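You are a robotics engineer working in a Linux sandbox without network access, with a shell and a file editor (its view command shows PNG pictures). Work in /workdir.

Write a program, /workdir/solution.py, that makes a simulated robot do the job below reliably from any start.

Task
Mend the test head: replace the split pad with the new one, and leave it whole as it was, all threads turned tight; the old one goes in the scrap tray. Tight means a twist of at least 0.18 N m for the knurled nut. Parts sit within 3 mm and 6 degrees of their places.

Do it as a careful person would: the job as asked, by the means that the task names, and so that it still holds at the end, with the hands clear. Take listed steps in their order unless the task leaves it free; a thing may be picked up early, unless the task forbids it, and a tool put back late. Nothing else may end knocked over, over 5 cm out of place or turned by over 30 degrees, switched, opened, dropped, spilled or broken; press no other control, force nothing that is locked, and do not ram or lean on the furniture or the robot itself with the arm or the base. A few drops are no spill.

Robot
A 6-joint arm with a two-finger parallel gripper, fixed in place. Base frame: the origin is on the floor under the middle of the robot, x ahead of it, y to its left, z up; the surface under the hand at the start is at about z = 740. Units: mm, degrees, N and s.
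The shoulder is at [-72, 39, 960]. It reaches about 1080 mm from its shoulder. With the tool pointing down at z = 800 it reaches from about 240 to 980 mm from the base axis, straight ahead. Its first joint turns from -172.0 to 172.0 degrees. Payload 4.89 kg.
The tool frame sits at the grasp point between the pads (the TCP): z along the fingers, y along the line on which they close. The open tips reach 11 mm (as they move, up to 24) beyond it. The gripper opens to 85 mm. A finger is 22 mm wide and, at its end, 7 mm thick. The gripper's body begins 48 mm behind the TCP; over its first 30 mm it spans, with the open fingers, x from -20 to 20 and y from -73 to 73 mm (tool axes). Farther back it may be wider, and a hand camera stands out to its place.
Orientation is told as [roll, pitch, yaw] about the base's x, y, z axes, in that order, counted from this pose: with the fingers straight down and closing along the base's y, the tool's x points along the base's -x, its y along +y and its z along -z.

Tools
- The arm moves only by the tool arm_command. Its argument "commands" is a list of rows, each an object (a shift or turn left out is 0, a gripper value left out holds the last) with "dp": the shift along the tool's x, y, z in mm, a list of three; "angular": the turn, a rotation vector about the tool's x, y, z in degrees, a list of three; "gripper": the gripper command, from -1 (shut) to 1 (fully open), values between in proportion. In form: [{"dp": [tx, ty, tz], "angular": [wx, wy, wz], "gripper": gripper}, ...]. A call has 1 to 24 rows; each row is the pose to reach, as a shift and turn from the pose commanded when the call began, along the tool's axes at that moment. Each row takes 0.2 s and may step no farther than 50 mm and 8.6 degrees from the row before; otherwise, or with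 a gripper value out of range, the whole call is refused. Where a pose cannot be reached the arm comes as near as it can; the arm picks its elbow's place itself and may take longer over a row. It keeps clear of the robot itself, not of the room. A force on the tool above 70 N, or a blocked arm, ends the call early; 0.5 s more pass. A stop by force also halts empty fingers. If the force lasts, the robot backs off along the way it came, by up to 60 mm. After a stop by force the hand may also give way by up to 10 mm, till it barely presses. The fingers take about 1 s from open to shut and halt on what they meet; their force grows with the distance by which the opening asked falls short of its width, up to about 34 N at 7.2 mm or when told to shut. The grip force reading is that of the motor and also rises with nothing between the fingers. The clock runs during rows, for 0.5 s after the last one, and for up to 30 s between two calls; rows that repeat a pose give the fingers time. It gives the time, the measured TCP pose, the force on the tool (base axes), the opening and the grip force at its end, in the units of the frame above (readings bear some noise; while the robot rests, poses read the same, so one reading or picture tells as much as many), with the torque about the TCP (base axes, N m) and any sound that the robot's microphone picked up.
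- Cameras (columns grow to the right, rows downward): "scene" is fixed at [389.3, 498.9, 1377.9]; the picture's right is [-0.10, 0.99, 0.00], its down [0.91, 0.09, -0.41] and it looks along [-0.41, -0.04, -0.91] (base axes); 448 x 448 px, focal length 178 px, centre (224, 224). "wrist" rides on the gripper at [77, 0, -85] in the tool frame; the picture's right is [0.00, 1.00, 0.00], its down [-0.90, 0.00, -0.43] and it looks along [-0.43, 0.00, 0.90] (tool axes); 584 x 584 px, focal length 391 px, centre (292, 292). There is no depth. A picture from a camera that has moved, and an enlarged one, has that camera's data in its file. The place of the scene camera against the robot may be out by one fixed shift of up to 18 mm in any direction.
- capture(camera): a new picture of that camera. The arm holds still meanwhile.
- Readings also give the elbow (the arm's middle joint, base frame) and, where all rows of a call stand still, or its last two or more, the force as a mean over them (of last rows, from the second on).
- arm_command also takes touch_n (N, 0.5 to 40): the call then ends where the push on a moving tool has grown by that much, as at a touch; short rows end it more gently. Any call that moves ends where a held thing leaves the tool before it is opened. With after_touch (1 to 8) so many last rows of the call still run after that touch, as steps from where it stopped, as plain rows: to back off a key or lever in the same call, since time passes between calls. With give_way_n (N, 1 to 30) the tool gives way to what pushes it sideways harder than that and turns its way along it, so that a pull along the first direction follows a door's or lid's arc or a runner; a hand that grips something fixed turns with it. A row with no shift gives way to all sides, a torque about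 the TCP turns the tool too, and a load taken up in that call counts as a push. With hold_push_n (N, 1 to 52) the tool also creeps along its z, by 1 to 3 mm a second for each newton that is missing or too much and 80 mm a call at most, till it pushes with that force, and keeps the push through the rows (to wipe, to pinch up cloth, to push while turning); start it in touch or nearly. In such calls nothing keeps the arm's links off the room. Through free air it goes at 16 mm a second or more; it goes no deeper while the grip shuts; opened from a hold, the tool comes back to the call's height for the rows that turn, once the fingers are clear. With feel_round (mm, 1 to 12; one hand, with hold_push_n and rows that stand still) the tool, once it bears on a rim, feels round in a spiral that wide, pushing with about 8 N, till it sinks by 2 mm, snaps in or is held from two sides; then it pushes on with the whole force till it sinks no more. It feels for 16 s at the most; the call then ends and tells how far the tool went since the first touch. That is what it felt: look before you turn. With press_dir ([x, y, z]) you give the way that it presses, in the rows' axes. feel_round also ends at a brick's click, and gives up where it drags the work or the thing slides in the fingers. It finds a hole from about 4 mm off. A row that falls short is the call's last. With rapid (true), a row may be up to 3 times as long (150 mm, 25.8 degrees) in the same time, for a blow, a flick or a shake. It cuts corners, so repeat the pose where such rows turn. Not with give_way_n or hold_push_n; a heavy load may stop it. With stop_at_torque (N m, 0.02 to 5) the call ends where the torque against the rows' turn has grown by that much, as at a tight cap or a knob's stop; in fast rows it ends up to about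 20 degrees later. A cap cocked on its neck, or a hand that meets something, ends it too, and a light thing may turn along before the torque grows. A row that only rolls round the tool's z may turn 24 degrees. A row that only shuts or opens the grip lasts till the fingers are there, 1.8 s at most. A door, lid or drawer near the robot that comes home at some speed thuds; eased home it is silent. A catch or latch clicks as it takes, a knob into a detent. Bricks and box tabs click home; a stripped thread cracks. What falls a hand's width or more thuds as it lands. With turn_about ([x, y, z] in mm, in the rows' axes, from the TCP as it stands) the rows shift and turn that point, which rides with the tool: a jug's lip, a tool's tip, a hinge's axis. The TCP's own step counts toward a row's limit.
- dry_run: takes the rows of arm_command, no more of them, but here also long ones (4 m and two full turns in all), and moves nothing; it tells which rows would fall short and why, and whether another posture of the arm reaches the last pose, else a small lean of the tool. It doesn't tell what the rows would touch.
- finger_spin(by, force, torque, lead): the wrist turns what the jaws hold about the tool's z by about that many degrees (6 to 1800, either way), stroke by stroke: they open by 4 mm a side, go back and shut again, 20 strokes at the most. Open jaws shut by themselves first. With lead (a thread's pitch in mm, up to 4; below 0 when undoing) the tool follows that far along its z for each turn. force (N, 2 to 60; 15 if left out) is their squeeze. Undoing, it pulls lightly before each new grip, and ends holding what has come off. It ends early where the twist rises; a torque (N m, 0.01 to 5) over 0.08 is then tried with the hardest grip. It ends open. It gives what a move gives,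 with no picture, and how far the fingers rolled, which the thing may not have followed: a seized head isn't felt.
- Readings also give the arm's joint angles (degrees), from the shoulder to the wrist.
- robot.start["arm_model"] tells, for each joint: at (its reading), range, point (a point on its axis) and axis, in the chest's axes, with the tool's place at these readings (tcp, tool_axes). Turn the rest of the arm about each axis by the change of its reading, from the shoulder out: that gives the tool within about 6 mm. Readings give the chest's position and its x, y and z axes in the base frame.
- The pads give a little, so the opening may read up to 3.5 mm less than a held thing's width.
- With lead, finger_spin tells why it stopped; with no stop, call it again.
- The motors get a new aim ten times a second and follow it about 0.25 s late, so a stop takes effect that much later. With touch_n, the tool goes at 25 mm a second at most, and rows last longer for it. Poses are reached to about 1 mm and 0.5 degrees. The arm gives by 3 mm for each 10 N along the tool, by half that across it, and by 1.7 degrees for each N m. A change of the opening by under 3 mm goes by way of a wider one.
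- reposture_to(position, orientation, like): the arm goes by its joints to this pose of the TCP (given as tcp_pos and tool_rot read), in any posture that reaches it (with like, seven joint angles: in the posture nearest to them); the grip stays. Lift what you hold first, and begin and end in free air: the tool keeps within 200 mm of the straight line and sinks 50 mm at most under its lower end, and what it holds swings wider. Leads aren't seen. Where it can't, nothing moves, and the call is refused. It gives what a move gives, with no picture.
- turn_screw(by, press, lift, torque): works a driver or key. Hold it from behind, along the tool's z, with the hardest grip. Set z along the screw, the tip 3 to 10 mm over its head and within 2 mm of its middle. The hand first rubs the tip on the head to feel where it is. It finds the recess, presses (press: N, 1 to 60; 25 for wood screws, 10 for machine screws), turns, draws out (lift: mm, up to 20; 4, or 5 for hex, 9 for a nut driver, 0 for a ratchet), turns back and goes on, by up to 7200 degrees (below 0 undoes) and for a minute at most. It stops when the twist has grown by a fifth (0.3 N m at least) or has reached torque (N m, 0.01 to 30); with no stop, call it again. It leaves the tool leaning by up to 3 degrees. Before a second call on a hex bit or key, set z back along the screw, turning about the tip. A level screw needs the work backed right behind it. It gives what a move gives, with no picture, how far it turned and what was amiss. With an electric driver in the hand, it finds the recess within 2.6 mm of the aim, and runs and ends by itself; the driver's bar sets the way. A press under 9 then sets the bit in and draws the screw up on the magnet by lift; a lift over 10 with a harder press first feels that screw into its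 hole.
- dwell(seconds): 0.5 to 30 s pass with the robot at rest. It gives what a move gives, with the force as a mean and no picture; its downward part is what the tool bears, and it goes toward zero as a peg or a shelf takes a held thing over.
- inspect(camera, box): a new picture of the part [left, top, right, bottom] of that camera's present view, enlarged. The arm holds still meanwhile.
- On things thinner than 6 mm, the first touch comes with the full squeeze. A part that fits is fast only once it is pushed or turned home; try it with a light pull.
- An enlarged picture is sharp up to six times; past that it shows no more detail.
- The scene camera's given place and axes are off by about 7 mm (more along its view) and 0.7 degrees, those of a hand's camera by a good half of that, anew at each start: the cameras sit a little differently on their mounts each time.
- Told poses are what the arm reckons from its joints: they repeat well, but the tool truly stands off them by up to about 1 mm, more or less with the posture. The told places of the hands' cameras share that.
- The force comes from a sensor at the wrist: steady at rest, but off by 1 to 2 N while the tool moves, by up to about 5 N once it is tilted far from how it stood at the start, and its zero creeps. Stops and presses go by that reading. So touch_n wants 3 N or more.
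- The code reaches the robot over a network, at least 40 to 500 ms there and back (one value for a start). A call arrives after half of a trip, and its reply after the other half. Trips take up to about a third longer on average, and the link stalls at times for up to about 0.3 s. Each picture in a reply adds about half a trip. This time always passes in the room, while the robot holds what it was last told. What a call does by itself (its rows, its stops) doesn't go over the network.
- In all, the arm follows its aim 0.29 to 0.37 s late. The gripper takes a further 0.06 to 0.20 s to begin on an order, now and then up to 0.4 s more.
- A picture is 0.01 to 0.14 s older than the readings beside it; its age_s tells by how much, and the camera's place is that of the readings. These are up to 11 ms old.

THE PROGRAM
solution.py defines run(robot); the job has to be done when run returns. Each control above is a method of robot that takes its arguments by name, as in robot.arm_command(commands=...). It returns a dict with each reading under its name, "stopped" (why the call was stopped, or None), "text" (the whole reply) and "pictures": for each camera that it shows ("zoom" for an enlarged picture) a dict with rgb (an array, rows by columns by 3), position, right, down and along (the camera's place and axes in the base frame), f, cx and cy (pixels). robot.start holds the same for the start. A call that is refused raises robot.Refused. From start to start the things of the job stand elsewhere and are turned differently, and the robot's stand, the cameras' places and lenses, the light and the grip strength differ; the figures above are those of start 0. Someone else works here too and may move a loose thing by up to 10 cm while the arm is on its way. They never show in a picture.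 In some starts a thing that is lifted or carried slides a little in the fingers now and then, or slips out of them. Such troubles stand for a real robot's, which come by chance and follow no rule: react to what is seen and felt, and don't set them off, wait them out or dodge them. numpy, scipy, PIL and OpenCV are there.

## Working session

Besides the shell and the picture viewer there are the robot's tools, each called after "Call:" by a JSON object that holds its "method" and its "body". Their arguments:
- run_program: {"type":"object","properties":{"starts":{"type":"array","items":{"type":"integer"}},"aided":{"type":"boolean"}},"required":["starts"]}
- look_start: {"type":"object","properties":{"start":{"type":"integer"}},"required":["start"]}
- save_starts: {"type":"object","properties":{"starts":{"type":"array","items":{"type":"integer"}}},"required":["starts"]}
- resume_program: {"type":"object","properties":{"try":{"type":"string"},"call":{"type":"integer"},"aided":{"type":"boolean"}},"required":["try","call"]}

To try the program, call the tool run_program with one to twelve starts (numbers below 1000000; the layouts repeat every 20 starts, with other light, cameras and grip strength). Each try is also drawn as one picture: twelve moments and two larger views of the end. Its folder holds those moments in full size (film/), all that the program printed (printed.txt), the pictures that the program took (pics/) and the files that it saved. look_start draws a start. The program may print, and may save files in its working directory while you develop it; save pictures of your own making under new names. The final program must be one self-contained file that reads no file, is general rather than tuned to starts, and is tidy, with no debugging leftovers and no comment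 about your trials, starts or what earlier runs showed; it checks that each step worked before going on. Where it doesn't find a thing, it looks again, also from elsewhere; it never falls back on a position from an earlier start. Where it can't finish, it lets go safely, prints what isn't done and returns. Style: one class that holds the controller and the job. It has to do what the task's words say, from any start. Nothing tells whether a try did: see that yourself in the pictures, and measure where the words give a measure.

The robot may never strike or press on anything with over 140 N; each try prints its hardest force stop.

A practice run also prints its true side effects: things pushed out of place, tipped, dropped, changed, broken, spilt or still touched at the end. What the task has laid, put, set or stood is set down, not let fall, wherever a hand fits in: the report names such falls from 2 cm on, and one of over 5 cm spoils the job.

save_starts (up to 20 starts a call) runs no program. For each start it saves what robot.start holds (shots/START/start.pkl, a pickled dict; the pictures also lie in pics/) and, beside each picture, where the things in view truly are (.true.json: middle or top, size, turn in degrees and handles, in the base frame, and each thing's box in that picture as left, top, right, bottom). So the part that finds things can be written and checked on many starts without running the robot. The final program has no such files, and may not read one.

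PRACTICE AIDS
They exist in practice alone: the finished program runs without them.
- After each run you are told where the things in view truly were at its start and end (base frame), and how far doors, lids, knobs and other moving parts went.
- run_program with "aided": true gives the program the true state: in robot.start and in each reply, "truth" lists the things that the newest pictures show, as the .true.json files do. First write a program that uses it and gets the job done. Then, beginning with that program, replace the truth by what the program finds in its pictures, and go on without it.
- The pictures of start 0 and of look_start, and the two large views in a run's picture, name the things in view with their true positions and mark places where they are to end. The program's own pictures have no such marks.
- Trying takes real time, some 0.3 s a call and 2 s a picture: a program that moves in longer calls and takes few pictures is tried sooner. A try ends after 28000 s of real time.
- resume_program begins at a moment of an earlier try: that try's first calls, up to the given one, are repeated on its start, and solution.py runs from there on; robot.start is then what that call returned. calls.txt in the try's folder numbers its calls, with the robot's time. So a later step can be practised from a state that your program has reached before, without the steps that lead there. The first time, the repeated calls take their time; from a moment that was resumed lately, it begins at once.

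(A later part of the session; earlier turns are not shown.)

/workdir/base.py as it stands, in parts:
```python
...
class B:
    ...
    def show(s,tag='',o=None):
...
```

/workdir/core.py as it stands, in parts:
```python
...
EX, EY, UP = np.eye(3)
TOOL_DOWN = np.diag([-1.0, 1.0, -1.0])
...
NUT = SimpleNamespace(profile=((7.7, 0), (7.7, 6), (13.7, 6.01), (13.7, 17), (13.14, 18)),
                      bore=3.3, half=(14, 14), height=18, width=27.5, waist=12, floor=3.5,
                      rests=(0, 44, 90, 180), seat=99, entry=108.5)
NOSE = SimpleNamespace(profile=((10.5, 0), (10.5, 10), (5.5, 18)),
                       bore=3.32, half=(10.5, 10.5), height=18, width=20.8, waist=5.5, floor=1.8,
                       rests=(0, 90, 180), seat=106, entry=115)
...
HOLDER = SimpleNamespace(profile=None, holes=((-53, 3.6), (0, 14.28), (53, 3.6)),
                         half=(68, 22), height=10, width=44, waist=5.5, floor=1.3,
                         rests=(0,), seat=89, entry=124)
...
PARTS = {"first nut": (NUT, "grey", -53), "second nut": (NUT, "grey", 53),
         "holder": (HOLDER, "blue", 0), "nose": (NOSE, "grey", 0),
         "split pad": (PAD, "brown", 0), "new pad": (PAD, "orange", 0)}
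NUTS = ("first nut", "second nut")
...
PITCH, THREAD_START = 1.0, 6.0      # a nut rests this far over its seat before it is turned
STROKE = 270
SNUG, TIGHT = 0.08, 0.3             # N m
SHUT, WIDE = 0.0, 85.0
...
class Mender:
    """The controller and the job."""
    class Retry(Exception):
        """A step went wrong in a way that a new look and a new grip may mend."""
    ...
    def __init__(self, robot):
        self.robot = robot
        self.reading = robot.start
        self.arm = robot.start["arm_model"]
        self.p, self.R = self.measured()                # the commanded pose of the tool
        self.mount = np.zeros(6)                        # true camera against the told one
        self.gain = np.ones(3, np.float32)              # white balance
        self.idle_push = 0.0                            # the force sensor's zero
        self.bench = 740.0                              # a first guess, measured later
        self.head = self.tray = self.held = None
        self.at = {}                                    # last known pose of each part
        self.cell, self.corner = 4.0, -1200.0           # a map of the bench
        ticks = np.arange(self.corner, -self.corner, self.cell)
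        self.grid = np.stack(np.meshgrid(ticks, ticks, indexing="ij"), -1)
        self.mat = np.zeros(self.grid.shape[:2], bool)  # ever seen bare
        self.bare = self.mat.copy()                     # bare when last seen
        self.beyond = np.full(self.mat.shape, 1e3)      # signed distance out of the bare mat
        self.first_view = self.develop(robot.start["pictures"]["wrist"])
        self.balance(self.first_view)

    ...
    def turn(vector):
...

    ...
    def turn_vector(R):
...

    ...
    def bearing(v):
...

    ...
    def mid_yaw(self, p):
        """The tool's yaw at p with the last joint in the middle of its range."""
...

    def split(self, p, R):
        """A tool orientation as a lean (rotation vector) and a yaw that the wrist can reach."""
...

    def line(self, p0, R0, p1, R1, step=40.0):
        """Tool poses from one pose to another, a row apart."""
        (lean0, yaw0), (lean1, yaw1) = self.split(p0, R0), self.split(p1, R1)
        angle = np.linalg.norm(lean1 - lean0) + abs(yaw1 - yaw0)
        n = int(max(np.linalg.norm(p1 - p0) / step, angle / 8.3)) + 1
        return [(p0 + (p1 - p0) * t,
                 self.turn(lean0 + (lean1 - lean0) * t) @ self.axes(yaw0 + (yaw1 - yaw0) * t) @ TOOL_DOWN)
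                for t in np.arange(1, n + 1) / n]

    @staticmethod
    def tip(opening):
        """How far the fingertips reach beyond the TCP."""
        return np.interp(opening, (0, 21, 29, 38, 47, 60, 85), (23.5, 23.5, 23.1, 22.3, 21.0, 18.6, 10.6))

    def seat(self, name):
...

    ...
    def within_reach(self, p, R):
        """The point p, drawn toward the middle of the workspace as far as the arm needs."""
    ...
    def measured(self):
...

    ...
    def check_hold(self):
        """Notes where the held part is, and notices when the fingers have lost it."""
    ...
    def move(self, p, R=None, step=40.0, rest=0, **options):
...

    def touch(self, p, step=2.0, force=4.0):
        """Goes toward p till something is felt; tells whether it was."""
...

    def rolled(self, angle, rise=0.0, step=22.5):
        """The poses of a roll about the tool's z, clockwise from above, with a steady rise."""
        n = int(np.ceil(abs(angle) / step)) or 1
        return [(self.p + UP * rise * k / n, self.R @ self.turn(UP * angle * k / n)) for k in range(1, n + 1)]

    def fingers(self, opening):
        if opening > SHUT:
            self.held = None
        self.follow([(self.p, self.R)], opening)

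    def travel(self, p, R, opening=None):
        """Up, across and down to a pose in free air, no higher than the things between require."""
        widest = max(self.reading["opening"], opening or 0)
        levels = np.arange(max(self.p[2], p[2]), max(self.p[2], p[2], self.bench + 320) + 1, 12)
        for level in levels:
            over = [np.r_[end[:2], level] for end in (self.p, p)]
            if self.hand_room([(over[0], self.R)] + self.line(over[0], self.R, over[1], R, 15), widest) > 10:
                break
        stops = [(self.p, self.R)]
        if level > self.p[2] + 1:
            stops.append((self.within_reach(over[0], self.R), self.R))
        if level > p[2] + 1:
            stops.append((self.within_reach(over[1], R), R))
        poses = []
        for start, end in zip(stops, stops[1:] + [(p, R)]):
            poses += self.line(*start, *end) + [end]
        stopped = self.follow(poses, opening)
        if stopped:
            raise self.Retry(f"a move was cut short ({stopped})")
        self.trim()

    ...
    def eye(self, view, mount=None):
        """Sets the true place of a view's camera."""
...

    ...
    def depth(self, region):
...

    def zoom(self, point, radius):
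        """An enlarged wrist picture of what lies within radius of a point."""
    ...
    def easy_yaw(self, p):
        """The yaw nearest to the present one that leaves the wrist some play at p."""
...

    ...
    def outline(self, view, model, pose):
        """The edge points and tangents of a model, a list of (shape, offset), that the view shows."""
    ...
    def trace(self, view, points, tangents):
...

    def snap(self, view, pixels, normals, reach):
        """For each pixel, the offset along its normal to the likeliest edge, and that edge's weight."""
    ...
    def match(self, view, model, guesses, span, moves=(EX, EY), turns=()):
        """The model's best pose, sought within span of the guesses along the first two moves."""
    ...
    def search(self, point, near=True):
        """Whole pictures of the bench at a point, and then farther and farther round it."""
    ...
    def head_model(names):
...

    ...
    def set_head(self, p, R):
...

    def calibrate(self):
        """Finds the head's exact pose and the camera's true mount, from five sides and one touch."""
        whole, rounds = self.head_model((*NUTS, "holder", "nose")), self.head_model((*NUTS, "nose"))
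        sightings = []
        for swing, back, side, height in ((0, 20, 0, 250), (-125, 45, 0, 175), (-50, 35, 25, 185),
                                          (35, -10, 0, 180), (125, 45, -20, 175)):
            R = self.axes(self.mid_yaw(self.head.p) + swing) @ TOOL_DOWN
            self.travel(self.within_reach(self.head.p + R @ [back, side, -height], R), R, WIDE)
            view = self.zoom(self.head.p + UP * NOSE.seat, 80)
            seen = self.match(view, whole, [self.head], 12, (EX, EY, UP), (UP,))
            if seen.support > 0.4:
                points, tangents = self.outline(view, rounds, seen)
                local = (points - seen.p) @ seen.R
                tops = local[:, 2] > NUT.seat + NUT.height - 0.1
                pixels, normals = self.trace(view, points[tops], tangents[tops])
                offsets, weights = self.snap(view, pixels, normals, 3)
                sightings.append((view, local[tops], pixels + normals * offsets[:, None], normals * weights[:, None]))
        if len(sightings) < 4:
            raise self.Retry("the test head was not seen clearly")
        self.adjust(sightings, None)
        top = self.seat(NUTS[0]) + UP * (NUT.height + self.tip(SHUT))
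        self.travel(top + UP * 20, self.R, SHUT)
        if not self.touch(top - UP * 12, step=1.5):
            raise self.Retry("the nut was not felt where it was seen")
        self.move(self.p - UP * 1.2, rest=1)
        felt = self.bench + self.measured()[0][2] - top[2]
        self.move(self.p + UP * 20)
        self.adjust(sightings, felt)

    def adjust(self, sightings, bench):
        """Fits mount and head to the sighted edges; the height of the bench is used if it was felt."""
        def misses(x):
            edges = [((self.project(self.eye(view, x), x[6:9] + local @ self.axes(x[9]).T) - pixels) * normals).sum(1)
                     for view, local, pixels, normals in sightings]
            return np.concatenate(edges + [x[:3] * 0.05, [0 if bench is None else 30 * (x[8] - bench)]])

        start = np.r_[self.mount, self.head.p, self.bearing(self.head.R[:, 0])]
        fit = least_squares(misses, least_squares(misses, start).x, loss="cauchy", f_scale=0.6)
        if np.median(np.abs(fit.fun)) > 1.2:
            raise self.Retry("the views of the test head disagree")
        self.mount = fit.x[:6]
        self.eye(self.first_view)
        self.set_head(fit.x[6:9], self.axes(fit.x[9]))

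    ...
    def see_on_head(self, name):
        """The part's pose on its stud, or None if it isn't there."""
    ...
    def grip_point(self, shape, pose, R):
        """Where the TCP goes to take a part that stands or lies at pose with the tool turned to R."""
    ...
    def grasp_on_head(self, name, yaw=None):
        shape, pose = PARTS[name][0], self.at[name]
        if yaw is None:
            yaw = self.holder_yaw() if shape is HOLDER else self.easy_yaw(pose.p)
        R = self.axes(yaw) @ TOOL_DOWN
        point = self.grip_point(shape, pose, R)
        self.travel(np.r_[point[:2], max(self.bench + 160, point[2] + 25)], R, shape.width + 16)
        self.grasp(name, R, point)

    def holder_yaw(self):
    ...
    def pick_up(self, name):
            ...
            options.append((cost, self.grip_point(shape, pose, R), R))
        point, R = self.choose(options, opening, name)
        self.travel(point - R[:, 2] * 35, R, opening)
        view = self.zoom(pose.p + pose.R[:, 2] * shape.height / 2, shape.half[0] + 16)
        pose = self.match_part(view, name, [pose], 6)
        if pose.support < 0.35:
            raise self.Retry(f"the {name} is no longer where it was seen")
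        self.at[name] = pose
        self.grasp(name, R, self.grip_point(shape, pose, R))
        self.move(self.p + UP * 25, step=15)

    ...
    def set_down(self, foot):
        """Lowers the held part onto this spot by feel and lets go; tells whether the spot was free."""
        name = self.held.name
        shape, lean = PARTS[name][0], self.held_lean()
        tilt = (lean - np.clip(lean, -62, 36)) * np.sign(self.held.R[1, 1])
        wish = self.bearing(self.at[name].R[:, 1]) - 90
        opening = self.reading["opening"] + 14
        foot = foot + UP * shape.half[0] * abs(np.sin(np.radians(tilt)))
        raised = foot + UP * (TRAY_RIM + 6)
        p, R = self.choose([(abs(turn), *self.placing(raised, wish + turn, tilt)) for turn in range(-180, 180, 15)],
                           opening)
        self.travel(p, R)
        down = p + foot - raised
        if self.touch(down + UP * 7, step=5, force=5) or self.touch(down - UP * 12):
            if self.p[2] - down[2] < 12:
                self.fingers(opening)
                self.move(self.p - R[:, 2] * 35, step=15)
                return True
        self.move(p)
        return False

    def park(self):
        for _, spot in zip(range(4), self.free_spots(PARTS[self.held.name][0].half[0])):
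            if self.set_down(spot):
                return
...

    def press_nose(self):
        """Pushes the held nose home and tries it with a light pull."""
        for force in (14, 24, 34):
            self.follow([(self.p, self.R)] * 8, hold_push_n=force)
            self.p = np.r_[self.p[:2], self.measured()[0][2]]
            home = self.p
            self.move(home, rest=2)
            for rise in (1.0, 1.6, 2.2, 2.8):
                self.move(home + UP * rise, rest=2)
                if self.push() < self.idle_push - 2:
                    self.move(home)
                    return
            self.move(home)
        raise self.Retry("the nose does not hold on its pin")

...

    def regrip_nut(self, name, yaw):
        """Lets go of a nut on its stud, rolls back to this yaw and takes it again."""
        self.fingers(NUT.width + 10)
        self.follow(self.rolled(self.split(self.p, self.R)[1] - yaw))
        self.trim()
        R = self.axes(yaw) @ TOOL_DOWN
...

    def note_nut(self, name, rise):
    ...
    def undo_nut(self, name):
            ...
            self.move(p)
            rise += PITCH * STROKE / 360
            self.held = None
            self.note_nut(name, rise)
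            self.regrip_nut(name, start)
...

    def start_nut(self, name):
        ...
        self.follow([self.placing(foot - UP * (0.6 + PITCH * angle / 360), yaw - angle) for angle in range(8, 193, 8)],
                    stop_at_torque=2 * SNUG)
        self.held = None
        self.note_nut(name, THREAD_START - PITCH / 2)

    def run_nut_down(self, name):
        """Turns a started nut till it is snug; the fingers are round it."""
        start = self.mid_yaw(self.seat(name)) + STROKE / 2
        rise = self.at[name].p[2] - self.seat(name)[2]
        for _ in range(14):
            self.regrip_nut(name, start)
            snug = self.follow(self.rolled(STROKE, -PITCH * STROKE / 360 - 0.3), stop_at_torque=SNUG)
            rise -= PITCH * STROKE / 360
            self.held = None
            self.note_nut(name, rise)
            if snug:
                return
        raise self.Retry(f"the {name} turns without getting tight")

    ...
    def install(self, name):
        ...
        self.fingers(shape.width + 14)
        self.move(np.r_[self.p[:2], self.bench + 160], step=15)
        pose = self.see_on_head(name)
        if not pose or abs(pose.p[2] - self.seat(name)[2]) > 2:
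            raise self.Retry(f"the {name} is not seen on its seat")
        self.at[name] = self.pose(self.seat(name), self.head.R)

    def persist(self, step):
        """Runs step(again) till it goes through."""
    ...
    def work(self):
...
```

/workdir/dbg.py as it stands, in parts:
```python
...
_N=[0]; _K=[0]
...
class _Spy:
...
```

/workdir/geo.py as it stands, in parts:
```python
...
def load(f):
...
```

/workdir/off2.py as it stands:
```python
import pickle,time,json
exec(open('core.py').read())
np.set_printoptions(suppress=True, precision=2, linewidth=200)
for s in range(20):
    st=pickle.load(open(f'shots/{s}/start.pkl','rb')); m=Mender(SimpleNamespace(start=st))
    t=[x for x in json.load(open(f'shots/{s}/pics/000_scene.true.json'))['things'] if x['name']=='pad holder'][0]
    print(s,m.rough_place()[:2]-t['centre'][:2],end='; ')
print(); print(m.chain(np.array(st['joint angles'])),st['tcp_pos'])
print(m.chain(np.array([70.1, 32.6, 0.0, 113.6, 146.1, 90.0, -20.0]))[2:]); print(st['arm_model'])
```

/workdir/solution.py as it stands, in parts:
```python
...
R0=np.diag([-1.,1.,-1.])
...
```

Call:
{"method": "resume_program", "body": {"try": "runs/009_start0", "call": 245, "aided": true}}

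```text
start 0: the program ran to its end; ended at 509 s after 23 calls; force stops 1, the hardest at 70 N; side effects: none; picture: runs/010_start0/film.png
truly, at the start (base frame, mm): backing ring middle [228.0, 685.0, 816.0], turned 0.0 degrees; new pad middle [355.0, 533.0, 752.0], turned -57.0 degrees; pad holder middle [228.0, 685.0, 834.0], turned 0.0 degrees; centring nose middle [228.0, 685.0, 855.0], turned 0.0 degrees; knurled nut middle [175.0, 685.0, 848.0], turned 0.0 degrees; knurled nut middle [281.0, 685.0, 848.0], turned 0.0 degrees; split pad middle [228.0, 685.0, 832.0], turned 0.0 degrees; scrap top [461.0, 643.0, 744.0], turned -172.0 degrees
truly, at the end (base frame, mm): backing ring middle [228.0, 685.0, 816.0], turned 0.0 degrees; new pad middle [228.0, 685.0, 832.0], turned -50.0 degrees; centring nose middle [228.0, 685.0, 855.0], turned 0.0 degrees; knurled nut middle [188.0, 540.0, 749.0], turned -89.0 degrees; knurled nut middle [103.0, 576.0, 749.0], turned -89.0 degrees; split pad middle [461.0, 643.0, 756.0], turned 0.0 degrees; scrap top [461.0, 643.0, 744.0], turned -172.0 degrees; leaflet middle [270.0, 890.0, 873.0], turned 13.0 degrees; scrap tray middle [461.0, 643.0, 753.0], turned -172.0 degrees
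, 0.4] F [-2.0, -2.7, 12.4] T [-0.09, -0.08, 0.0] op 0.0 24.3 None
stops so far: 1, the hardest at 70 N
    backing  [228.0, 685.0, 816.0] y0.0 t0 | new pad [228.0, 685.0, 832.0] y-50.0 t0 | pad hold [17.0, 669.0, 745.0] y0.0 t0 | centring [228.0, 685.0, 855.0] y0.0 t0 | knurled  [188.0, 540.0, 749.0] y-89.0 t0 | knurled  [103.0, 576.0, 749.0] y-89.0 t0
up t 499.8 cmd [227.9 684.8 907.1] [227.8, 684.6, 901.9] [0.1, -0.2, 0.4] F [-0.1, -0.6, 0.5] T [0.09, -0.03, 0.0] op 0.0 27.3 None
stops so far: 1, the hardest at 70 N
    backing  [228.0, 685.0, 816.0] y0.0 t0 | new pad [228.0, 685.0, 832.0] y-50.0 t0 | pad hold [17.0, 669.0, 745.0] y0.0 t0 | centring [228.0, 685.0, 855.0] y0.0 t0 | knurled  [188.0, 540.0, 749.0] y-89.0 t0 | knurled  [103.0, 576.0, 749.0] y-89.0 t0
STOP stopped in row 13: the force on the tool changed by as much as was asked; the commanded pose now lies on the row's line, as far along as the tool got
touch t 503.5 cmd [227.9 684.6 887.2] [227.9, 684.6, 887.2] [0.0, -0.2, 0.4] F [0.5, -0.2, 1.5] T [-0.01, 0.06, 0.0] op 0.0 26.8 stopped in row 13: the force on the tool changed by as much as was asked; the commanded pose now lies on the row's line, as far along as the tool got
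stops so far: 1, the hardest at 70 N / stopped in row 13: the force on the tool changed by as much as was asked; the commanded pose now lies on the row's line, as far along as the tool got
    backing  [228.0, 685.0, 816.0] y0.0 t0 | new pad [228.0, 685.0, 832.0] y-50.0 t0 | pad hold [17.0, 669.0, 745.0] y0.0 t0 | centring [228.0, 685.0, 855.0] y0.0 t0 | knurled  [188.0, 540.0, 749.0] y-89.0 t0 | knurled  [103.0, 576.0, 749.0] y-89.0 t0
push t 506.6 cmd [227.9 684.6 887.2] [227.7, 685.0, 887.2] [0.3, -0.3, 0.4] F [-2.3, -4.8, 24.2] T [-0.04, 0.09, -0.03] op 0.0 24.0 None
stops so far: 1, the hardest at 70 N
    backing  [228.0, 685.0, 816.0] y0.0 t0 | new pad [228.0, 685.0, 832.0] y-50.0 t0 | pad hold [17.0, 669.0, 745.0] y0.0 t0 | centring [228.0, 685.0, 855.0] y0.0 t0 | knurled  [188.0, 540.0, 749.0] y-89.0 t0 | knurled  [103.0, 576.0, 749.0] y-89.0 t0
up t 508.8 cmd [227.7 685.  907.2] [227.8, 685.0, 895.4] [-0.2, -0.3, 0.4] F [0.4, -0.1, -0.6] T [0.0, 0.05, -0.01] op 0.0 27.3 None
stops so far: 1, the hardest at 70 N
    backing  [228.0, 685.0, 816.0] y0.0 t0 | new pad [228.0, 685.0, 832.0] y-50.0 t0 | pad hold [17.0, 669.0, 745.0] y0.0 t0 | centring [228.0, 685.0, 855.0] y0.0 t0 | knurled  [188.0, 540.0, 749.0] y-89.0 t0 | knurled  [103.0, 576.0, 749.0] y-89.0 t0
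```

```bash
cd /workdir && cut -c1-260 runs/010_start0/printed.txt
```

```text
dict_keys(['stopped', 'text', 'time_s', 'tcp_pos', 'tool_rot', 'force', 'torque', 'opening', 'grip_force', 'joint angles', 'elbow', "joints allow a turn about the tool's z of", 'chest position', 'chest axes', 'heard', 'stops so far', 'stopped in row 8', 'truth
time_s: 479.6
tcp_pos: [227.3, 684.8, 870.7]
tool_rot: [0.2, -0.3, 0.5]
force: [-1.1, -0.2, 0.3]
torque: [0.07, -0.01, 0.01]
opening: 20.7
grip_force: 33.8
joint angles: [65.4, 35.9, 0.0, 83.4, 119.6, 90.2, 64.9]
elbow: [156.9, 230.1, 1304.1]
joints allow a turn about the tool's z of: [110.0, -240.0]
chest position: [0.1, -0.0, 960.1]
chest axes: [[1.0, 0.0, 0.0], [0.0, 1.0, 0.0], [0.0, 0.0, 1.0]]
heard: snap
stops so far: 1, the hardest at 70 N
stopped in row 8: the force on the tool changed by as much as was asked; the commanded pose now lies on the row's line, as far along as the tool got
    backing  [228.0, 685.0, 816.0] y0.0 t0 | new pad [228.0, 685.0, 832.0] y-50.0 t0 | pad hold [17.0, 669.0, 745.0] y0.0 t0 | centring [228.0, 685.0, 855.0] y0.0 t0 | knurled  [188.0, 540.0, 749.0] y-89.0 t0 | knurled  [103.0, 576.0, 749.0] y-89.0 t0 | split 
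rest t 481.4 cmd [227.3 684.8 870.7] [227.3, 684.9, 870.7] [0.1, -0.2, 0.4] F [-3.2, -1.3, -1.7] T [0.27, 0.0, -0.02] op 20.7 34.2 None
stops so far: 1, the hardest at 70 N
open t 482.9 cmd [227.3 684.8 870.7] [228.2, 684.9, 870.7] [0.1, -0.2, 0.4] F [-0.1, -0.2, 0.0] T [0.02, -0.03, 0.01] op 34.7 0.1 None
stops so far: 1, the hardest at 70 N
dict_keys(['stopped', 'text', 'time_s', 'tcp_pos', 'tool_rot', 'force', 'mean force', 'torque', 'opening', 'grip_force', 'joint angles', 'elbow', "joints allow a turn about the tool's z of", 'chest position', 'chest axes', 'stops so far', 'truth', 'pictures'])
    backing  [228.0, 685.0, 816.0] y0.0 t0 | new pad [228.0, 685.0, 832.0] y-50.0 t0 | pad hold [17.0, 669.0, 745.0] y0.0 t0 | centring [228.0, 685.0, 855.0] y0.0 t0 | knurled  [188.0, 540.0, 749.0] y-89.0 t0 | knurled  [103.0, 576.0, 749.0] y-89.0 t0 | split 
up t 485.1 cmd [227.3 684.8 900.7] [228.1, 684.5, 901.3] [0.1, -0.2, 0.4] F [-0.2, -0.8, 0.6] T [0.1, -0.03, -0.01] op 34.7 0.0 None
stops so far: 1, the hardest at 70 N
    backing  [228.0, 685.0, 816.0] y0.0 t0 | new pad [228.0, 685.0, 832.0] y-50.0 t0 | pad hold [17.0, 669.0, 745.0] y0.0 t0 | centring [228.0, 685.0, 855.0] y0.0 t0 | knurled  [188.0, 540.0, 749.0] y-89.0 t0 | knurled  [103.0, 576.0, 749.0] y-89.0 t0 | split 
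stops so far: 1, the hardest at 70 N
    backing  [228.0, 685.0, 816.0] y0.0 t0 | new pad [228.0, 685.0, 832.0] y-50.0 t0 | pad hold [17.0, 669.0, 745.0] y0.0 t0 | centring [228.0, 685.0, 855.0] y0.0 t0 | knurled  [188.0, 540.0, 749.0] y-89.0 t0 | knurled  [103.0, 576.0, 749.0] y-89.0 t0 | split 
STOP stopped in row 13: the force on the tool changed by as much as was asked; the commanded pose now lies on the row's line, as far along as the tool got
touch t 494.9 cmd [227.9 684.5 887.1] [227.9, 684.5, 887.1] [0.0, -0.1, 0.4] F [0.6, 0.6, 0.8] T [-0.12, 0.08, 0.0] op 0.0 26.9 stopped in row 13: the force on the tool changed by as much as was asked; the commanded pose now lies on the row's line, as far alon
stops so far: 1, the hardest at 70 N / stopped in row 13: the force on the tool changed by as much as was asked; the commanded pose now lies on the row's line, as far along as the tool got
    backing  [228.0, 685.0, 816.0] y0.0 t0 | new pad [228.0, 685.0, 832.0] y-50.0 t0 | pad hold [17.0, 669.0, 745.0] y0.0 t0 | centring [228.0, 685.0, 855.0] y0.0 t0 | knurled  [188.0, 540.0, 749.0] y-89.0 t0 | knurled  [103.0, 576.0, 749.0] y-89.0 t0
push t 497.6 cmd [227.9 684.5 887.1] [227.9, 684.8, 887.1] [0.1, -0.2, 0.4] F [-2.0, -2.7, 12.4] T [-0.09, -0.08, 0.0] op 0.0 24.3 None
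stops so far: 1, the hardest at 70 N
    backing  [228.0, 685.0, 816.0] y0.0 t0 | new pad [228.0, 685.0, 832.0] y-50.0 t0 | pad hold [17.0, 669.0, 745.0] y0.0 t0 | centring [228.0, 685.0, 855.0] y0.0 t0 | knurled  [188.0, 540.0, 749.0] y-89.0 t0 | knurled  [103.0, 576.0, 749.0] y-89.0 t0
up t 499.8 cmd [227.9 684.8 907.1] [227.8, 684.6, 901.9] [0.1, -0.2, 0.4] F [-0.1, -0.6, 0.5] T [0.09, -0.03, 0.0] op 0.0 27.3 None
stops so far: 1, the hardest at 70 N
    backing  [228.0, 685.0, 816.0] y0.0 t0 | new pad [228.0, 685.0, 832.0] y-50.0 t0 | pad hold [17.0, 669.0, 745.0] y0.0 t0 | centring [228.0, 685.0, 855.0] y0.0 t0 | knurled  [188.0, 540.0, 749.0] y-89.0 t0 | knurled  [103.0, 576.0, 749.0] y-89.0 t0
STOP stopped in row 13: the force on the tool changed by as much as was asked; the commanded pose now lies on the row's line, as far along as the tool got
touch t 503.5 cmd [227.9 684.6 887.2] [227.9, 684.6, 887.2] [0.0, -0.2, 0.4] F [0.5, -0.2, 1.5] T [-0.01, 0.06, 0.0] op 0.0 26.8 stopped in row 13: the force on the tool changed by as much as was asked; the commanded pose now lies on the row's line, as far alo
stops so far: 1, the hardest at 70 N / stopped in row 13: the force on the tool changed by as much as was asked; the commanded pose now lies on the row's line, as far along as the tool got
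    backing  [228.0, 685.0, 816.0] y0.0 t0 | new pad [228.0, 685.0, 832.0] y-50.0 t0 | pad hold [17.0, 669.0, 745.0] y0.0 t0 | centring [228.0, 685.0, 855.0] y0.0 t0 | knurled  [188.0, 540.0, 749.0] y-89.0 t0 | knurled  [103.0, 576.0, 749.0] y-89.0 t0
push t 506.6 cmd [227.9 684.6 887.2] [227.7, 685.0, 887.2] [0.3, -0.3, 0.4] F [-2.3, -4.8, 24.2] T [-0.04, 0.09, -0.03] op 0.0 24.0 None
stops so far: 1, the hardest at 70 N
    backing  [228.0, 685.0, 816.0] y0.0 t0 | new pad [228.0, 685.0, 832.0] y-50.0 t0 | pad hold [17.0, 669.0, 745.0] y0.0 t0 | centring [228.0, 685.0, 855.0] y0.0 t0 | knurled  [188.0, 540.0, 749.0] y-89.0 t0 | knurled  [103.0, 576.0, 749.0] y-89.0 t0
up t 508.8 cmd [227.7 685.  907.2] [227.8, 685.0, 895.4] [-0.2, -0.3, 0.4] F [0.4, -0.1, -0.6] T [0.0, 0.05, -0.01] op 0.0 27.3 None
stops so far: 1, the hardest at 70 N
    backing  [228.0, 685.0, 816.0] y0.0 t0 | new pad [228.0, 685.0, 832.0] y-50.0 t0 | pad hold [17.0, 669.0, 745.0] y0.0 t0 | centring [228.0, 685.0, 855.0] y0.0 t0 | knurled  [188.0, 540.0, 749.0] y-89.0 t0 | knurled  [103.0, 576.0, 749.0] y-89.0 t0
```

```bash
cd /workdir && cat > exp8.py <<'EOF'
def run(robot):
    b=B(robot)
    for rows in ([dict(dp=[20*k,0,0],angular=[0,0,22*k]) for k in (1,2,3)],
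                 [dict(dp=[0,0,20*k],angular=[0,0,-22*k]) for k in (1,2,3)],
                 [dict(dp=[0,0,0],angular=[0.2*k,0.1*k,22*k]) for k in (1,2,3)],
                 [dict(dp=[0,0,0],angular=[1.0*k,0,-22*k]) for k in (1,2,3)],
                 [dict(dp=[2*k,0,0],angular=[0,0,22*k]) for k in (1,2,3)],
                 [dict(dp=[0.4*k,0,0],angular=[0,0,-22*k]) for k in (1,2,3)]):
        try:
            o=robot.arm_command(commands=rows); b.show('ok',o)
        except robot.Refused as e: print('refused',rows[0],e)
EOF
cat base.py exp8.py > solution.py; nproc
```

```text
2
```

Call:
{"method": "run_program", "body": {"starts": [0], "aided": true}}

```text
start 0: the program ran to its end; ended at 5 s after 6 calls; force stops 0; side effects: none; picture: runs/011_start0/film.png
truly, at the start (base frame, mm): backing ring middle [228.0, 685.0, 816.0], turned 0.0 degrees; new pad middle [355.0, 533.0, 752.0], turned -57.0 degrees; pad holder middle [228.0, 685.0, 834.0], turned 0.0 degrees; centring nose middle [228.0, 685.0, 855.0], turned 0.0 degrees; knurled nut middle [175.0, 685.0, 848.0], turned 0.0 degrees; knurled nut middle [281.0, 685.0, 848.0], turned 0.0 degrees; split pad middle [228.0, 685.0, 832.0], turned 0.0 degrees; scrap top [461.0, 643.0, 744.0], turned -172.0 degrees
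truly, at the end (base frame, mm): backing ring middle [228.0, 685.0, 816.0], turned 0.0 degrees; new pad middle [355.0, 533.0, 752.0], turned -57.0 degrees; pad holder middle [228.0, 685.0, 834.0], turned 0.0 degrees; centring nose middle [228.0, 685.0, 855.0], turned 0.0 degrees; knurled nut middle [175.0, 685.0, 848.0], turned 0.0 degrees; knurled nut middle [281.0, 685.0, 848.0], turned 0.0 degrees; split pad middle [228.0, 685.0, 832.0], turned 0.0 degrees; scrap top [461.0, 643.0, 744.0], turned -172.0 degrees
refused {'dp': [20, 0, 0], 'angular': [0, 0, 22]} row 1 steps farther than a row can; nothing moved
refused {'dp': [0, 0, 20], 'angular': [0, 0, -22]} row 1 steps farther than a row can; nothing moved
ok t 1.9 cmd [  79.7  533.8 1048.9] [79.7, 533.8, 1048.7] [-0.7, -0.1, -66.1] F [0.2, 0.0, 0.1] T [0.0, 0.04, 0.01] op 85.0 0.2 None
ok t 3.4 cmd [  79.7  533.8 1048.9] [80.0, 534.1, 1048.9] [-2.6, 2.0, 0.1] F [1.3, -0.4, 0.3] T [0.04, 0.2, 0.0] op 85.0 0.2 None
refused {'dp': [2, 0, 0], 'angular': [0, 0, 22]} row 1 steps farther than a row can; nothing moved
ok t 5.0 cmd [  79.7  533.8 1048.9] [78.2, 533.5, 1048.7] [0.6, 3.4, 66.1] F [0.8, 0.7, -0.5] T [-0.1, 0.12, -0.01] op 85.0 0.1 None
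```

```bash
cd /workdir && cp core.py core_v1.py && cat > ed1.py <<'EOF'
import re
s=open('core.py').read()
def rep(a,b):
    global s
    assert s.count(a)==1,(s.count(a),a)
    s=s.replace(a,b)
def method(name,new):
    global s
    m=re.search(r'    def '+name+r'\(.*?(?=\n    (?:def |@staticmethod|# -----)|\n\ndef )',s,re.S)
    s=s[:m.start()]+(new.strip('\n')+'\n' if new else '')+s[m.end()+(0 if new else 1):]
EOF
cat ed1.py - > /tmp/e.py <<'EOF'
method('line','''
    def line(self, p0, R0, p1, R1, step=40.0):
        """Tool poses from one pose to another, a row apart; a large turn begins with a quick roll."""
        (lean0, yaw0), (lean1, yaw1) = self.split(p0, R0), self.split(p1, R1)
        bend = np.linalg.norm(lean1 - lean0)
        n = int(max(np.linalg.norm(p1 - p0) / step, bend / ROW_TURN)) + 1
        roll = np.sign(yaw1 - yaw0) * max(abs(yaw1 - yaw0) + bend - n * ROW_TURN, 0)
        states = [(p0, lean0, yaw) for yaw in np.linspace(yaw0, yaw0 + roll, int(np.ceil(abs(roll) / ROW_ROLL)) + 1)[1:]]
        states += [(p0 + (p1 - p0) * t, lean0 + (lean1 - lean0) * t, (yaw0 + roll) * (1 - t) + yaw1 * t)
                   for t in np.arange(1, n + 1) / n]
        return [(p, self.turn(lean) @ self.axes(yaw) @ TOOL_DOWN) for p, lean, yaw in states]
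''')
rep('STROKE = 270\n','ROW_TURN, ROW_ROLL, STROKE = 8.2, 22.5, 270\n')
method('follow','''
    def rows(self, poses):
        """As many of these poses (p, R and maybe an opening) as go into one call, as its rows."""
        rows, angular, last = [], np.zeros(3), self.R
        for p, R, *opening in poses[:24]:
            vector = self.turn_vector(self.R.T @ R)
            if np.linalg.norm(vector - angular) > 180:
                vector *= 1 - 360 / np.linalg.norm(vector)
            if np.linalg.norm(vector - angular) > np.linalg.norm(self.turn_vector(last.T @ R)) + 0.3:
                break
            angular, last = vector, R
            rows.append({"dp": (self.R.T @ (p - self.p)).round(3).tolist(), "angular": angular.round(3).tolist()})
            if opening and opening[0] is not None:
                rows[-1]["gripper"] = float(np.clip(opening[0] / WIDE * 2 - 1, -1, 1))
        return rows

    def follow(self, poses, **options):
        """Takes the tool through these poses; tells why it was stopped, if it was."""
        while poses:
            rows = self.rows(poses)
            end, poses = poses[len(rows) - 1][:2], poses[len(rows):]
            self.reading = self.robot.arm_command(commands=rows, **options)
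            stopped = self.reading["stopped"]
            if stopped and "on the row's line" in stopped:
                way = end[0] - self.p
                self.p = self.p + way * ((self.measured()[0] - self.p) @ way) / max(way @ way, 1e-9)
            else:
                self.p, self.R = self.measured() if stopped else end
            self.listen()
            self.check_hold()
            if stopped:
                return stopped
        return None

    def listen(self):
        """The nose snaps as it takes hold of its pin and pops as it leaves it."""
        sounds = str(self.reading.get("heard"))
        if "snap" in sounds or "pop" in sounds:
            self.nose_fast = sounds.rfind("snap") > sounds.rfind("pop")
''')
rep('        self.at = {}  ','        self.nose_fast = True\n        self.at = {}  ')
rep('rise=0.0, step=22.5)','rise=0.0, step=ROW_ROLL)')
rep('self.follow([(self.p, self.R)], opening)','self.follow([(self.p, self.R, opening)])')
rep('stopped = self.follow(poses, opening)','stopped = self.follow([(*poses[0], opening)] + poses[1:])')
method('calibrate','''
    def calibrate(self):
        """Finds the head's exact pose and the camera's true mount, from seven views and one touch."""
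        whole, rounds = self.head_model((*NUTS, "holder", "nose")), self.head_model((*NUTS, "nose"))
        sightings, levels = [], []
        for swing, along, height in ((0, 0, 260), (-120, -53, 180), (-120, 53, 180), (0, 65, 180),
                                     (0, -65, 180), (120, 53, 180), (120, -53, 180)):
            R = self.axes(self.mid_yaw(self.head.p) + swing) @ TOOL_DOWN
            p = self.head.p + self.head.R[:, 0] * along + R @ [15, 0, -height]
            self.travel(self.within_reach(p, R), R, WIDE)
            view = self.zoom(self.head.p + UP * NOSE.seat, 80)
            seen = self.match(view, whole, [self.head], 12, (EX, EY, UP), (UP,))
            if seen.support > 0.4:
                points, tangents = self.outline(view, rounds, seen)
                local = (points - seen.p) @ seen.R
                tops = local[:, 2] > NUT.seat + NUT.height - 0.1
                pixels, normals = self.trace(view, points[tops], tangents[tops])
                offsets, weights = self.snap(view, pixels, normals, 3)
                sightings.append((view, local[tops], pixels + normals * offsets[:, None], normals * weights[:, None]))
                levels.append(seen.p[2])
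        if len(sightings) < 5:
            raise self.Retry("the test head was not seen clearly")
        self.adjust(sightings, np.median(levels))
        self.adjust(sightings, self.bench + self.feel_top(NUTS[0], 1.2))

    def feel_top(self, name, give):
        """Presses on a part of the head with shut fingers; tells how much higher than its seat it stands."""
        top = self.seat(name) + UP * (PARTS[name][0].height + self.tip(SHUT))
        self.travel(top + UP * 28, self.axes(self.easy_yaw(top)) @ TOOL_DOWN, SHUT)
        if not self.touch(top - UP * 19):
            raise self.Retry(f"the {name} was not felt where it was seen")
        self.move(self.p - UP * give, step=1.5, rest=1)
        felt = self.measured()[0][2] - top[2]
        self.move(self.p + UP * 22, step=11)
        return felt
''')
rep('''        """Fits mount and head to the sighted edges; the height of the bench is used if it was felt."""''',
    '''        """Fits mount and head to the sighted edges, given the height of the bench."""''')
rep('[0 if bench is None else 30 * (x[8] - bench)]','[]')
rep('''x[6:9] + local @ self.axes(x[9]).T) - pixels) * normals).sum(1)
                     for view''','''(*x[6:8], bench) + local @ self.axes(x[8]).T) - pixels)
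                      * normals).sum(1) for view''')
rep('edges + [x[:3] * 0.05, []])','edges + [x[:3] * 0.05])')
rep('np.r_[self.mount, self.head.p, self','np.r_[self.mount, self.head.p[:2], self')
rep('self.set_head(fit.x[6:9], self.axes(fit.x[9]))','self.set_head((*fit.x[6:8], bench), self.axes(fit.x[8]))')
method('grasp','''
    def grasp(self, name, point):
        """Goes down over a part from just above it and shuts the fingers."""
        if self.touch(point, step=5, force=6) and np.linalg.norm(self.p - point) > 2.5:
            raise self.Retry(f"the fingers met something on their way round the {name}")
        self.fingers(SHUT)
        self.note_grip(name)

    def note_grip(self, name):
        """Checks by their opening that the fingers have the part, and notes how."""
        shape, pose = PARTS[name][0], self.at[name]
        if not shape.width - 3 < self.reading["opening"] < 2 * shape.half[1] + 2:
            self.fingers(2 * shape.half[1] + 14)
            raise self.Retry(f"the fingers missed the {name}")
        axes = pose.R
        if shape is not HOLDER:
            axes = axes @ self.axes(self.bearing(axes.T @ self.R[:, 1]) - 90)
        self.held = self.pose(self.R.T @ (pose.p - self.p), self.R.T @ axes, name=name)
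''')
rep('self.grasp(name, R, point)\n','self.grasp(name, point)\n')
rep('self.grasp(name, R, self.grip_point(shape, pose, R))','self.grasp(name, self.grip_point(shape, pose, R))')
method('press_nose','''
    def press_nose(self):
        """Pushes the held nose harder and harder till it is heard to snap home."""
        home = self.p
        for give in (2, 3.5, 5, 7):
            if not self.nose_fast:
                self.move(home - UP * give, step=1.5, rest=1)
        self.move(home, step=2, rest=1)
''')
method('regrip_nut','''
    def regrip_nut(self, name, yaw, rise):
        """Lets go of a nut that stands this high on its thread, rolls back to a yaw and takes it again."""
        self.held = None
        self.note_nut(name, rise)
        R = self.axes(yaw) @ TOOL_DOWN
        p = self.grip_point(NUT, self.at[name], R)
        eased = np.r_[self.p[:2], p[2]], self.R
        if self.follow([eased, (*eased, NUT.width + 10)] + self.line(*eased, p, R) + [(p, R), (p, R), (p, R, SHUT)]):
            raise self.Retry(f"the fingers met something on their way round the {name}")
        self.note_grip(name)
''')
rep('''            self.move(p)
            rise += PITCH * STROKE / 360
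            self.held = None
            self.note_nut(name, rise)
            self.regrip_nut(name, start)
''','''            rise += PITCH * STROKE / 360
            self.regrip_nut(name, start, rise)
''')
rep('''                    stop_at_torque=2 * SNUG)
        self.held = None
''','''                    stop_at_torque=2 * SNUG)
''')
method('run_nut_down','''
    def run_nut_down(self, name):
        """Turns a started nut till it is snug; the fingers are round it."""
        start = self.mid_yaw(self.seat(name)) + STROKE / 2
        rise = self.at[name].p[2] - self.seat(name)[2]
        for _ in range(14):
            self.regrip_nut(name, start, rise)
            if self.follow(self.rolled(STROKE, -PITCH * STROKE / 360 - 0.3), stop_at_torque=SNUG):
                return
            rise -= PITCH * STROKE / 360
        raise self.Retry(f"the {name} turns without getting tight")
''')
rep('''        self.move(np.r_[self.p[:2], self.bench + 160], step=15)
        pose = self.see_on_head(name)
''','''        self.move(np.r_[self.p[:2], self.bench + 160], step=15)
        if shape is NOSE and not self.nose_fast:
            self.feel_top(name, 7)
            if not self.nose_fast:
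                raise self.Retry("the nose has not snapped home")
        pose = self.see_on_head(name)
''')
open('core.py','w').write(s)
EOF
python3 /tmp/e.py && python3 - <<'EOF'
s=open('/workdir/dbg.py').read()
s=s[:s.index('def run(robot):')]+'''import pickle
_persist=Mender.persist; _STEP=[0]; _SKIP=[0]
def _p(self,step):
    _STEP[0]+=1
    if _STEP[0]<=_SKIP[0]: return
    d={k:v for k,v in self.__dict__.items() if k not in ('robot','grid')}
    if _STEP[0]>1: pickle.dump((_STEP[0]-1,_N[0],d),open(f'state_{_N[0]}.pkl','wb'))
    return _persist(self,step)
Mender.persist=_p
def run(robot):
    if 'RESUME' in globals():
        m=Mender.__new__(Mender); _SKIP[0],_N[0],d=pickle.load(open(RESUME,'rb'))
        m.__dict__.update(d); m.robot=_Spy(robot); m.reading=robot.start
        t=np.arange(m.corner,-m.corner,m.cell); m.grid=np.stack(np.meshgrid(t,t,indexing='ij'),-1)
        if 'PRE' in globals(): PRE(m)
        m.work()
    else: Mender(_Spy(robot)).work()
'''
open('/workdir/dbg.py','w').write(s)
EOF
cat > mk9.py <<'EOF'
import pickle, numpy as np, types
from core import *
r=types.SimpleNamespace(start=pickle.load(open('shots/0/start.pkl','rb')))
m=Mender(r); m.mount=np.array([-2.2,1.3,4.3,0.04,0.06,-0.35]); m.eye(m.first_view)
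m.set_head(np.array([227.3,684.8,739.8]),m.axes(0))
m.tray=m.pose([460,642.2,739.8],m.axes(8.4),size=(120,100))
for n,p in (('first nut',(188,540,739.8)),('second nut',(104,576,739.8)),('holder',(16,668,739.8)),('split pad',(460,642,743.8))): m.at[n]=m.pose(p,np.eye(3))
m.at['new pad']=m.pose(m.seat('new pad'),np.eye(3))
m.p=np.array([228.15,684.7,870.7]); m.R=m.axes(0.5)@TOOL_DOWN
m.mat[np.linalg.norm(m.grid-(200,600),axis=-1)<260]=True; m.bare=m.mat.copy(); m.beyond=m.depth(~m.mat)-m.depth(m.mat)
pickle.dump((9,245,{k:v for k,v in m.__dict__.items() if k not in('robot','grid')}),open('st9.pkl','wb'))
EOF
python3 mk9.py && (cat core.py dbg.py; echo "RESUME='/workdir/st9.pkl'
def PRE(m):
    m.fingers(35); m.move(m.p+UP*30,rest=2); m.trim(); m.trim()") > solution.py
```

```text
(no output)
```

Call:
{"method": "resume_program", "body": {"try": "runs/009_start0", "call": 245, "aided": true}}

```text
start 0: the program ran to its end; ended at 762 s after 105 calls; force stops 0; side effects: none; picture: runs/012_start0/film.png
truly, at the start (base frame, mm): backing ring middle [228.0, 685.0, 816.0], turned 0.0 degrees; new pad middle [355.0, 533.0, 752.0], turned -57.0 degrees; pad holder middle [228.0, 685.0, 834.0], turned 0.0 degrees; centring nose middle [228.0, 685.0, 855.0], turned 0.0 degrees; knurled nut middle [175.0, 685.0, 848.0], turned 0.0 degrees; knurled nut middle [281.0, 685.0, 848.0], turned 0.0 degrees; split pad middle [228.0, 685.0, 832.0], turned 0.0 degrees; scrap top [461.0, 643.0, 744.0], turned -172.0 degrees
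truly, at the end (base frame, mm): new pad middle [228.0, 685.0, 832.0], turned -50.0 degrees; pad holder middle [228.0, 684.0, 834.0], turned -1.0 degrees; centring nose middle [228.0, 685.0, 855.0], turned 0.0 degrees; knurled nut middle [175.0, 685.0, 848.0], turned 168.0 degrees; knurled nut middle [281.0, 685.0, 848.0], turned -167.0 degrees; split pad middle [461.0, 643.0, 756.0], turned 0.0 degrees; scrap top [461.0, 643.0, 744.0], turned -172.0 degrees; leaflet middle [270.0, 890.0, 873.0], turned 13.0 degrees; scrap tray middle [461.0, 643.0, 753.0], turned -172.0 degrees
] Tz0.01 op28.1 
      c294 {'stop_at_torque': 0.08} [175.6, 684.2, 865.6] [0.1, -0.3, -65.6] F[4.3, -2.8, 0.8] Tz0.03 op28.1 
      c296 {'stop_at_torque': 0.08} [175.9, 685.5, 865.3] [-0.1, -0.3, 51.4] F[0.0, 1.1, 0.8] Tz-0.09 op28.1 in row 8: the torque grew by the amount as
  [616 c300] see_on_head first nut -> <[174.16 684.91 839.06] yaw0.0 tilt0.0 s0.72> [-0.14  0.11  0.26]
[616 c300] == install second nut
  [619 c303] see_lying second nut [101.91 576.58 739.8 ] -> <[101.33 575.73 739.8 ] yaw0.0 tilt0.0 s0.67> 
  [630 c309] see_held -> None [-0.43 -0.64 28.06] lean -0.2 s0.85
  [634 c311] see_held -> None [-0.34 -0.09 27.72] lean -0.3 s0.87
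      c314 {'touch_n': 5} [279.6, 684.4, 871.8] [-0.2, 0.3, -166.4] F[-1.1, -0.6, 0.8] Tz-0.01 op28.1 in row 5: the force on the tool changed by
      c315 {'stop_at_torque': 0.16} [282.8, 684.9, 871.2] [0.2, -0.3, 1.9] F[7.6, 1.2, -1.5] Tz0.01 op28.1 
      c317 {'stop_at_torque': 0.08} [281.5, 684.3, 870.3] [0.2, -0.1, -73.7] F[1.8, -2.9, 2.5] Tz0.02 op27.3 
      c319 {'stop_at_torque': 0.08} [281.8, 683.5, 869.4] [0.1, -0.1, -73.8] F[4.8, -1.6, 0.5] Tz0.01 op27.3 
      c321 {'stop_at_torque': 0.08} [281.7, 683.7, 868.6] [0.0, -0.2, -73.8] F[4.6, -1.7, 0.4] Tz0.01 op27.3 
      c323 {'stop_at_torque': 0.08} [281.8, 683.8, 867.9] [0.0, -0.1, -73.6] F[3.1, -2.7, 0.3] Tz0.0 op27.3 
      c325 {'stop_at_torque': 0.08} [281.9, 683.9, 867.4] [0.1, -0.1, -74.1] F[2.5, -2.4, 2.5] Tz0.02 op27.3 
      c327 {'stop_at_torque': 0.08} [281.5, 683.5, 866.4] [0.0, -0.2, -73.8] F[1.8, -5.4, 0.7] Tz0.01 op27.3 
      c329 {'stop_at_torque': 0.08} [281.8, 683.8, 865.8] [0.0, -0.1, -73.7] F[2.6, -2.9, 1.3] Tz0.07 op27.3 
      c331 {'stop_at_torque': 0.08} [280.1, 684.6, 865.3] [-0.1, 0.0, -174.1] F[-0.9, -0.3, 1.0] Tz-0.1 op27.3 in row 3: the torque grew by the amount as
  [721 c335] see_on_head second nut -> <[280.31 684.68 839.5 ] yaw0.0 tilt0.0 s0.75> [ 0.01 -0.12  0.7 ]
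[721 c335] == tighten second nut
      c339 {'stop_at_torque': 0.3} [280.9, 685.3, 865.7] [-0.1, -0.1, 120.8] F[0.1, 2.3, 1.3] Tz0.13 op27.3 
      c340 {'stop_at_torque': 0.17} [281.8, 685.5, 865.5] [-0.1, -0.2, 56.5] F[0.7, 0.1, 0.0] Tz-0.05 op27.3 in row 24: the torque grew by the amount a
[743 c342] == tighten first nut
      c346 {'stop_at_torque': 0.3} [175.4, 685.6, 865.6] [-0.3, -0.2, 92.7] F[-0.1, 0.5, 1.4] Tz-0.24 op27.3 in row 15: the torque grew by the amount a
The test head is mended and the split pad is in the scrap tray.
[757 c348] == recover
```

```bash
cd /workdir && cut -c1-200 runs/012_start0/printed.txt | head -30; ls runs/012_start0; tail -22 runs/012_start0/calls.txt
```

```text
[483 c247] == install holder
  [485 c250] see_lying holder [ 16.04 668.87 739.8 ] -> <[ 15.15 668.75 739.8 ] yaw0.2 tilt0.0 s0.78> 
  [495 c256] see_held -> None [-0.01  0.4  22.92] lean -0.2 s0.74
  [498 c258] see_held -> None [-0.16  0.32 22.69] lean -0.0 s0.75
      c261 {'touch_n': 5} [227.7, 685.0, 851.5] [0.2, 0.0, 0.1] F[0.0, -1.0, 0.9] Tz0.02 op44.1 in row 22: the force on the tool changed b
  [512 c265] see_on_head holder -> <[227.3  685.28 828.31] yaw0.0 tilt0.0 s0.55> [-0.    0.48 -0.49]
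[512 c265] == install first nut
  [515 c268] see_lying first nut [187.39 540.1  739.8 ] -> <[186.37 540.23 739.8 ] yaw0.0 tilt0.0 s0.65> 
  [526 c274] see_held -> None [-0.6  -0.41 27.72] lean -0.3 s0.90
  [530 c276] see_held -> None [-1.04 -0.52 27.91] lean -0.5 s0.91
      c279 {'touch_n': 5} [174.3, 684.4, 871.3] [0.3, 0.6, -158.6] F[-3.1, 1.0, 1.5] Tz0.01 op27.3 in row 6: the force on the tool changed by
      c280 {'stop_at_torque': 0.16} [176.7, 685.0, 870.5] [-0.1, 0.1, 9.7] F[7.1, -0.5, -0.6] Tz0.03 op27.3 
      c282 {'stop_at_torque': 0.08} [175.8, 684.4, 870.2] [0.1, -0.3, -65.5] F[4.4, -2.6, 0.1] Tz0.02 op28.1 
      c284 {'stop_at_torque': 0.08} [175.7, 684.1, 868.8] [0.1, -0.3, -65.5] F[2.5, -3.9, 0.0] Tz0.02 op28.1 
      c286 {'stop_at_torque': 0.08} [175.8, 683.9, 868.8] [0.1, -0.3, -65.4] F[4.1, -2.6, 2.9] Tz0.02 op28.1 
      c288 {'stop_at_torque': 0.08} [175.9, 684.0, 868.2] [0.1, -0.2, -65.7] F[4.0, -3.6, 2.6] Tz0.02 op28.1 
      c290 {'stop_at_torque': 0.08} [175.7, 684.1, 867.5] [0.2, -0.2, -65.7] F[5.1, -1.8, 2.6] Tz0.02 op28.1 
      c292 {'stop_at_torque': 0.08} [175.9, 683.8, 866.1] [0.1, -0.2, -65.9] F[4.8, -1.4, 1.0] Tz0.01 op28.1 
      c294 {'stop_at_torque': 0.08} [175.6, 684.2, 865.6] [0.1, -0.3, -65.6] F[4.3, -2.8, 0.8] Tz0.03 op28.1 
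      c296 {'stop_at_torque': 0.08} [175.9, 685.5, 865.3] [-0.1, -0.3, 51.4] F[0.0, 1.1, 0.8] Tz-0.09 op28.1 in row 8: the torque grew by the amount as
  [616 c300] see_on_head first nut -> <[174.16 684.91 839.06] yaw0.0 tilt0.0 s0.72> [-0.14  0.11  0.26]
[616 c300] == install second nut
  [619 c303] see_lying second nut [101.91 576.58 739.8 ] -> <[101.33 575.73 739.8 ] yaw0.0 tilt0.0 s0.67> 
  [630 c309] see_held -> None [-0.43 -0.64 28.06] lean -0.2 s0.85
  [634 c311] see_held -> None [-0.34 -0.09 27.72] lean -0.3 s0.87
      c314 {'touch_n': 5} [279.6, 684.4, 871.8] [-0.2, 0.3, -166.4] F[-1.1, -0.6, 0.8] Tz-0.01 op28.1 in row 5: the force on the tool changed by
      c315 {'stop_at_torque': 0.16} [282.8, 684.9, 871.2] [0.2, -0.3, 1.9] F[7.6, 1.2, -1.5] Tz0.01 op28.1 
      c317 {'stop_at_torque': 0.08} [281.5, 684.3, 870.3] [0.2, -0.1, -73.7] F[1.8, -2.9, 2.5] Tz0.02 op27.3 
      c319 {'stop_at_torque': 0.08} [281.8, 683.5, 869.4] [0.1, -0.1, -73.8] F[4.8, -1.6, 0.5] Tz0.01 op27.3 
      c321 {'stop_at_torque': 0.08} [281.7, 683.7, 868.6] [0.0, -0.2, -73.8] F[4.6, -1.7, 0.4] Tz0.01 op27.3 
calls.txt
film
film.png
fit_250.jpg
fit_252.jpg
fit_256.jpg
fit_258.jpg
fit_265.jpg
fit_268.jpg
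fit_270.jpg
fit_274.jpg
fit_276.jpg
fit_300.jpg
fit_303.jpg
fit_305.jpg
fit_309.jpg
fit_311.jpg
fit_335.jpg
pics
printed.txt
solution.py
state_247.pkl
state_265.pkl
state_300.pkl
state_335.pkl
state_342.pkl
329 709.4 s arm_command
330 714.9 s arm_command
331 716.1 s arm_command
332 717.6 s arm_command
333 719.0 s arm_command
334 720.7 s arm_command
335 721.0 s inspect
336 723.5 s arm_command
337 725.8 s arm_command
338 727.4 s arm_command
339 733.1 s arm_command
340 740.3 s arm_command
341 741.6 s arm_command
342 743.0 s arm_command
343 745.8 s arm_command
344 748.1 s arm_command
345 749.5 s arm_command
346 754.5 s arm_command
347 755.8 s arm_command
348 757.4 s arm_command
349 760.0 s arm_command
350 761.9 s arm_command
```

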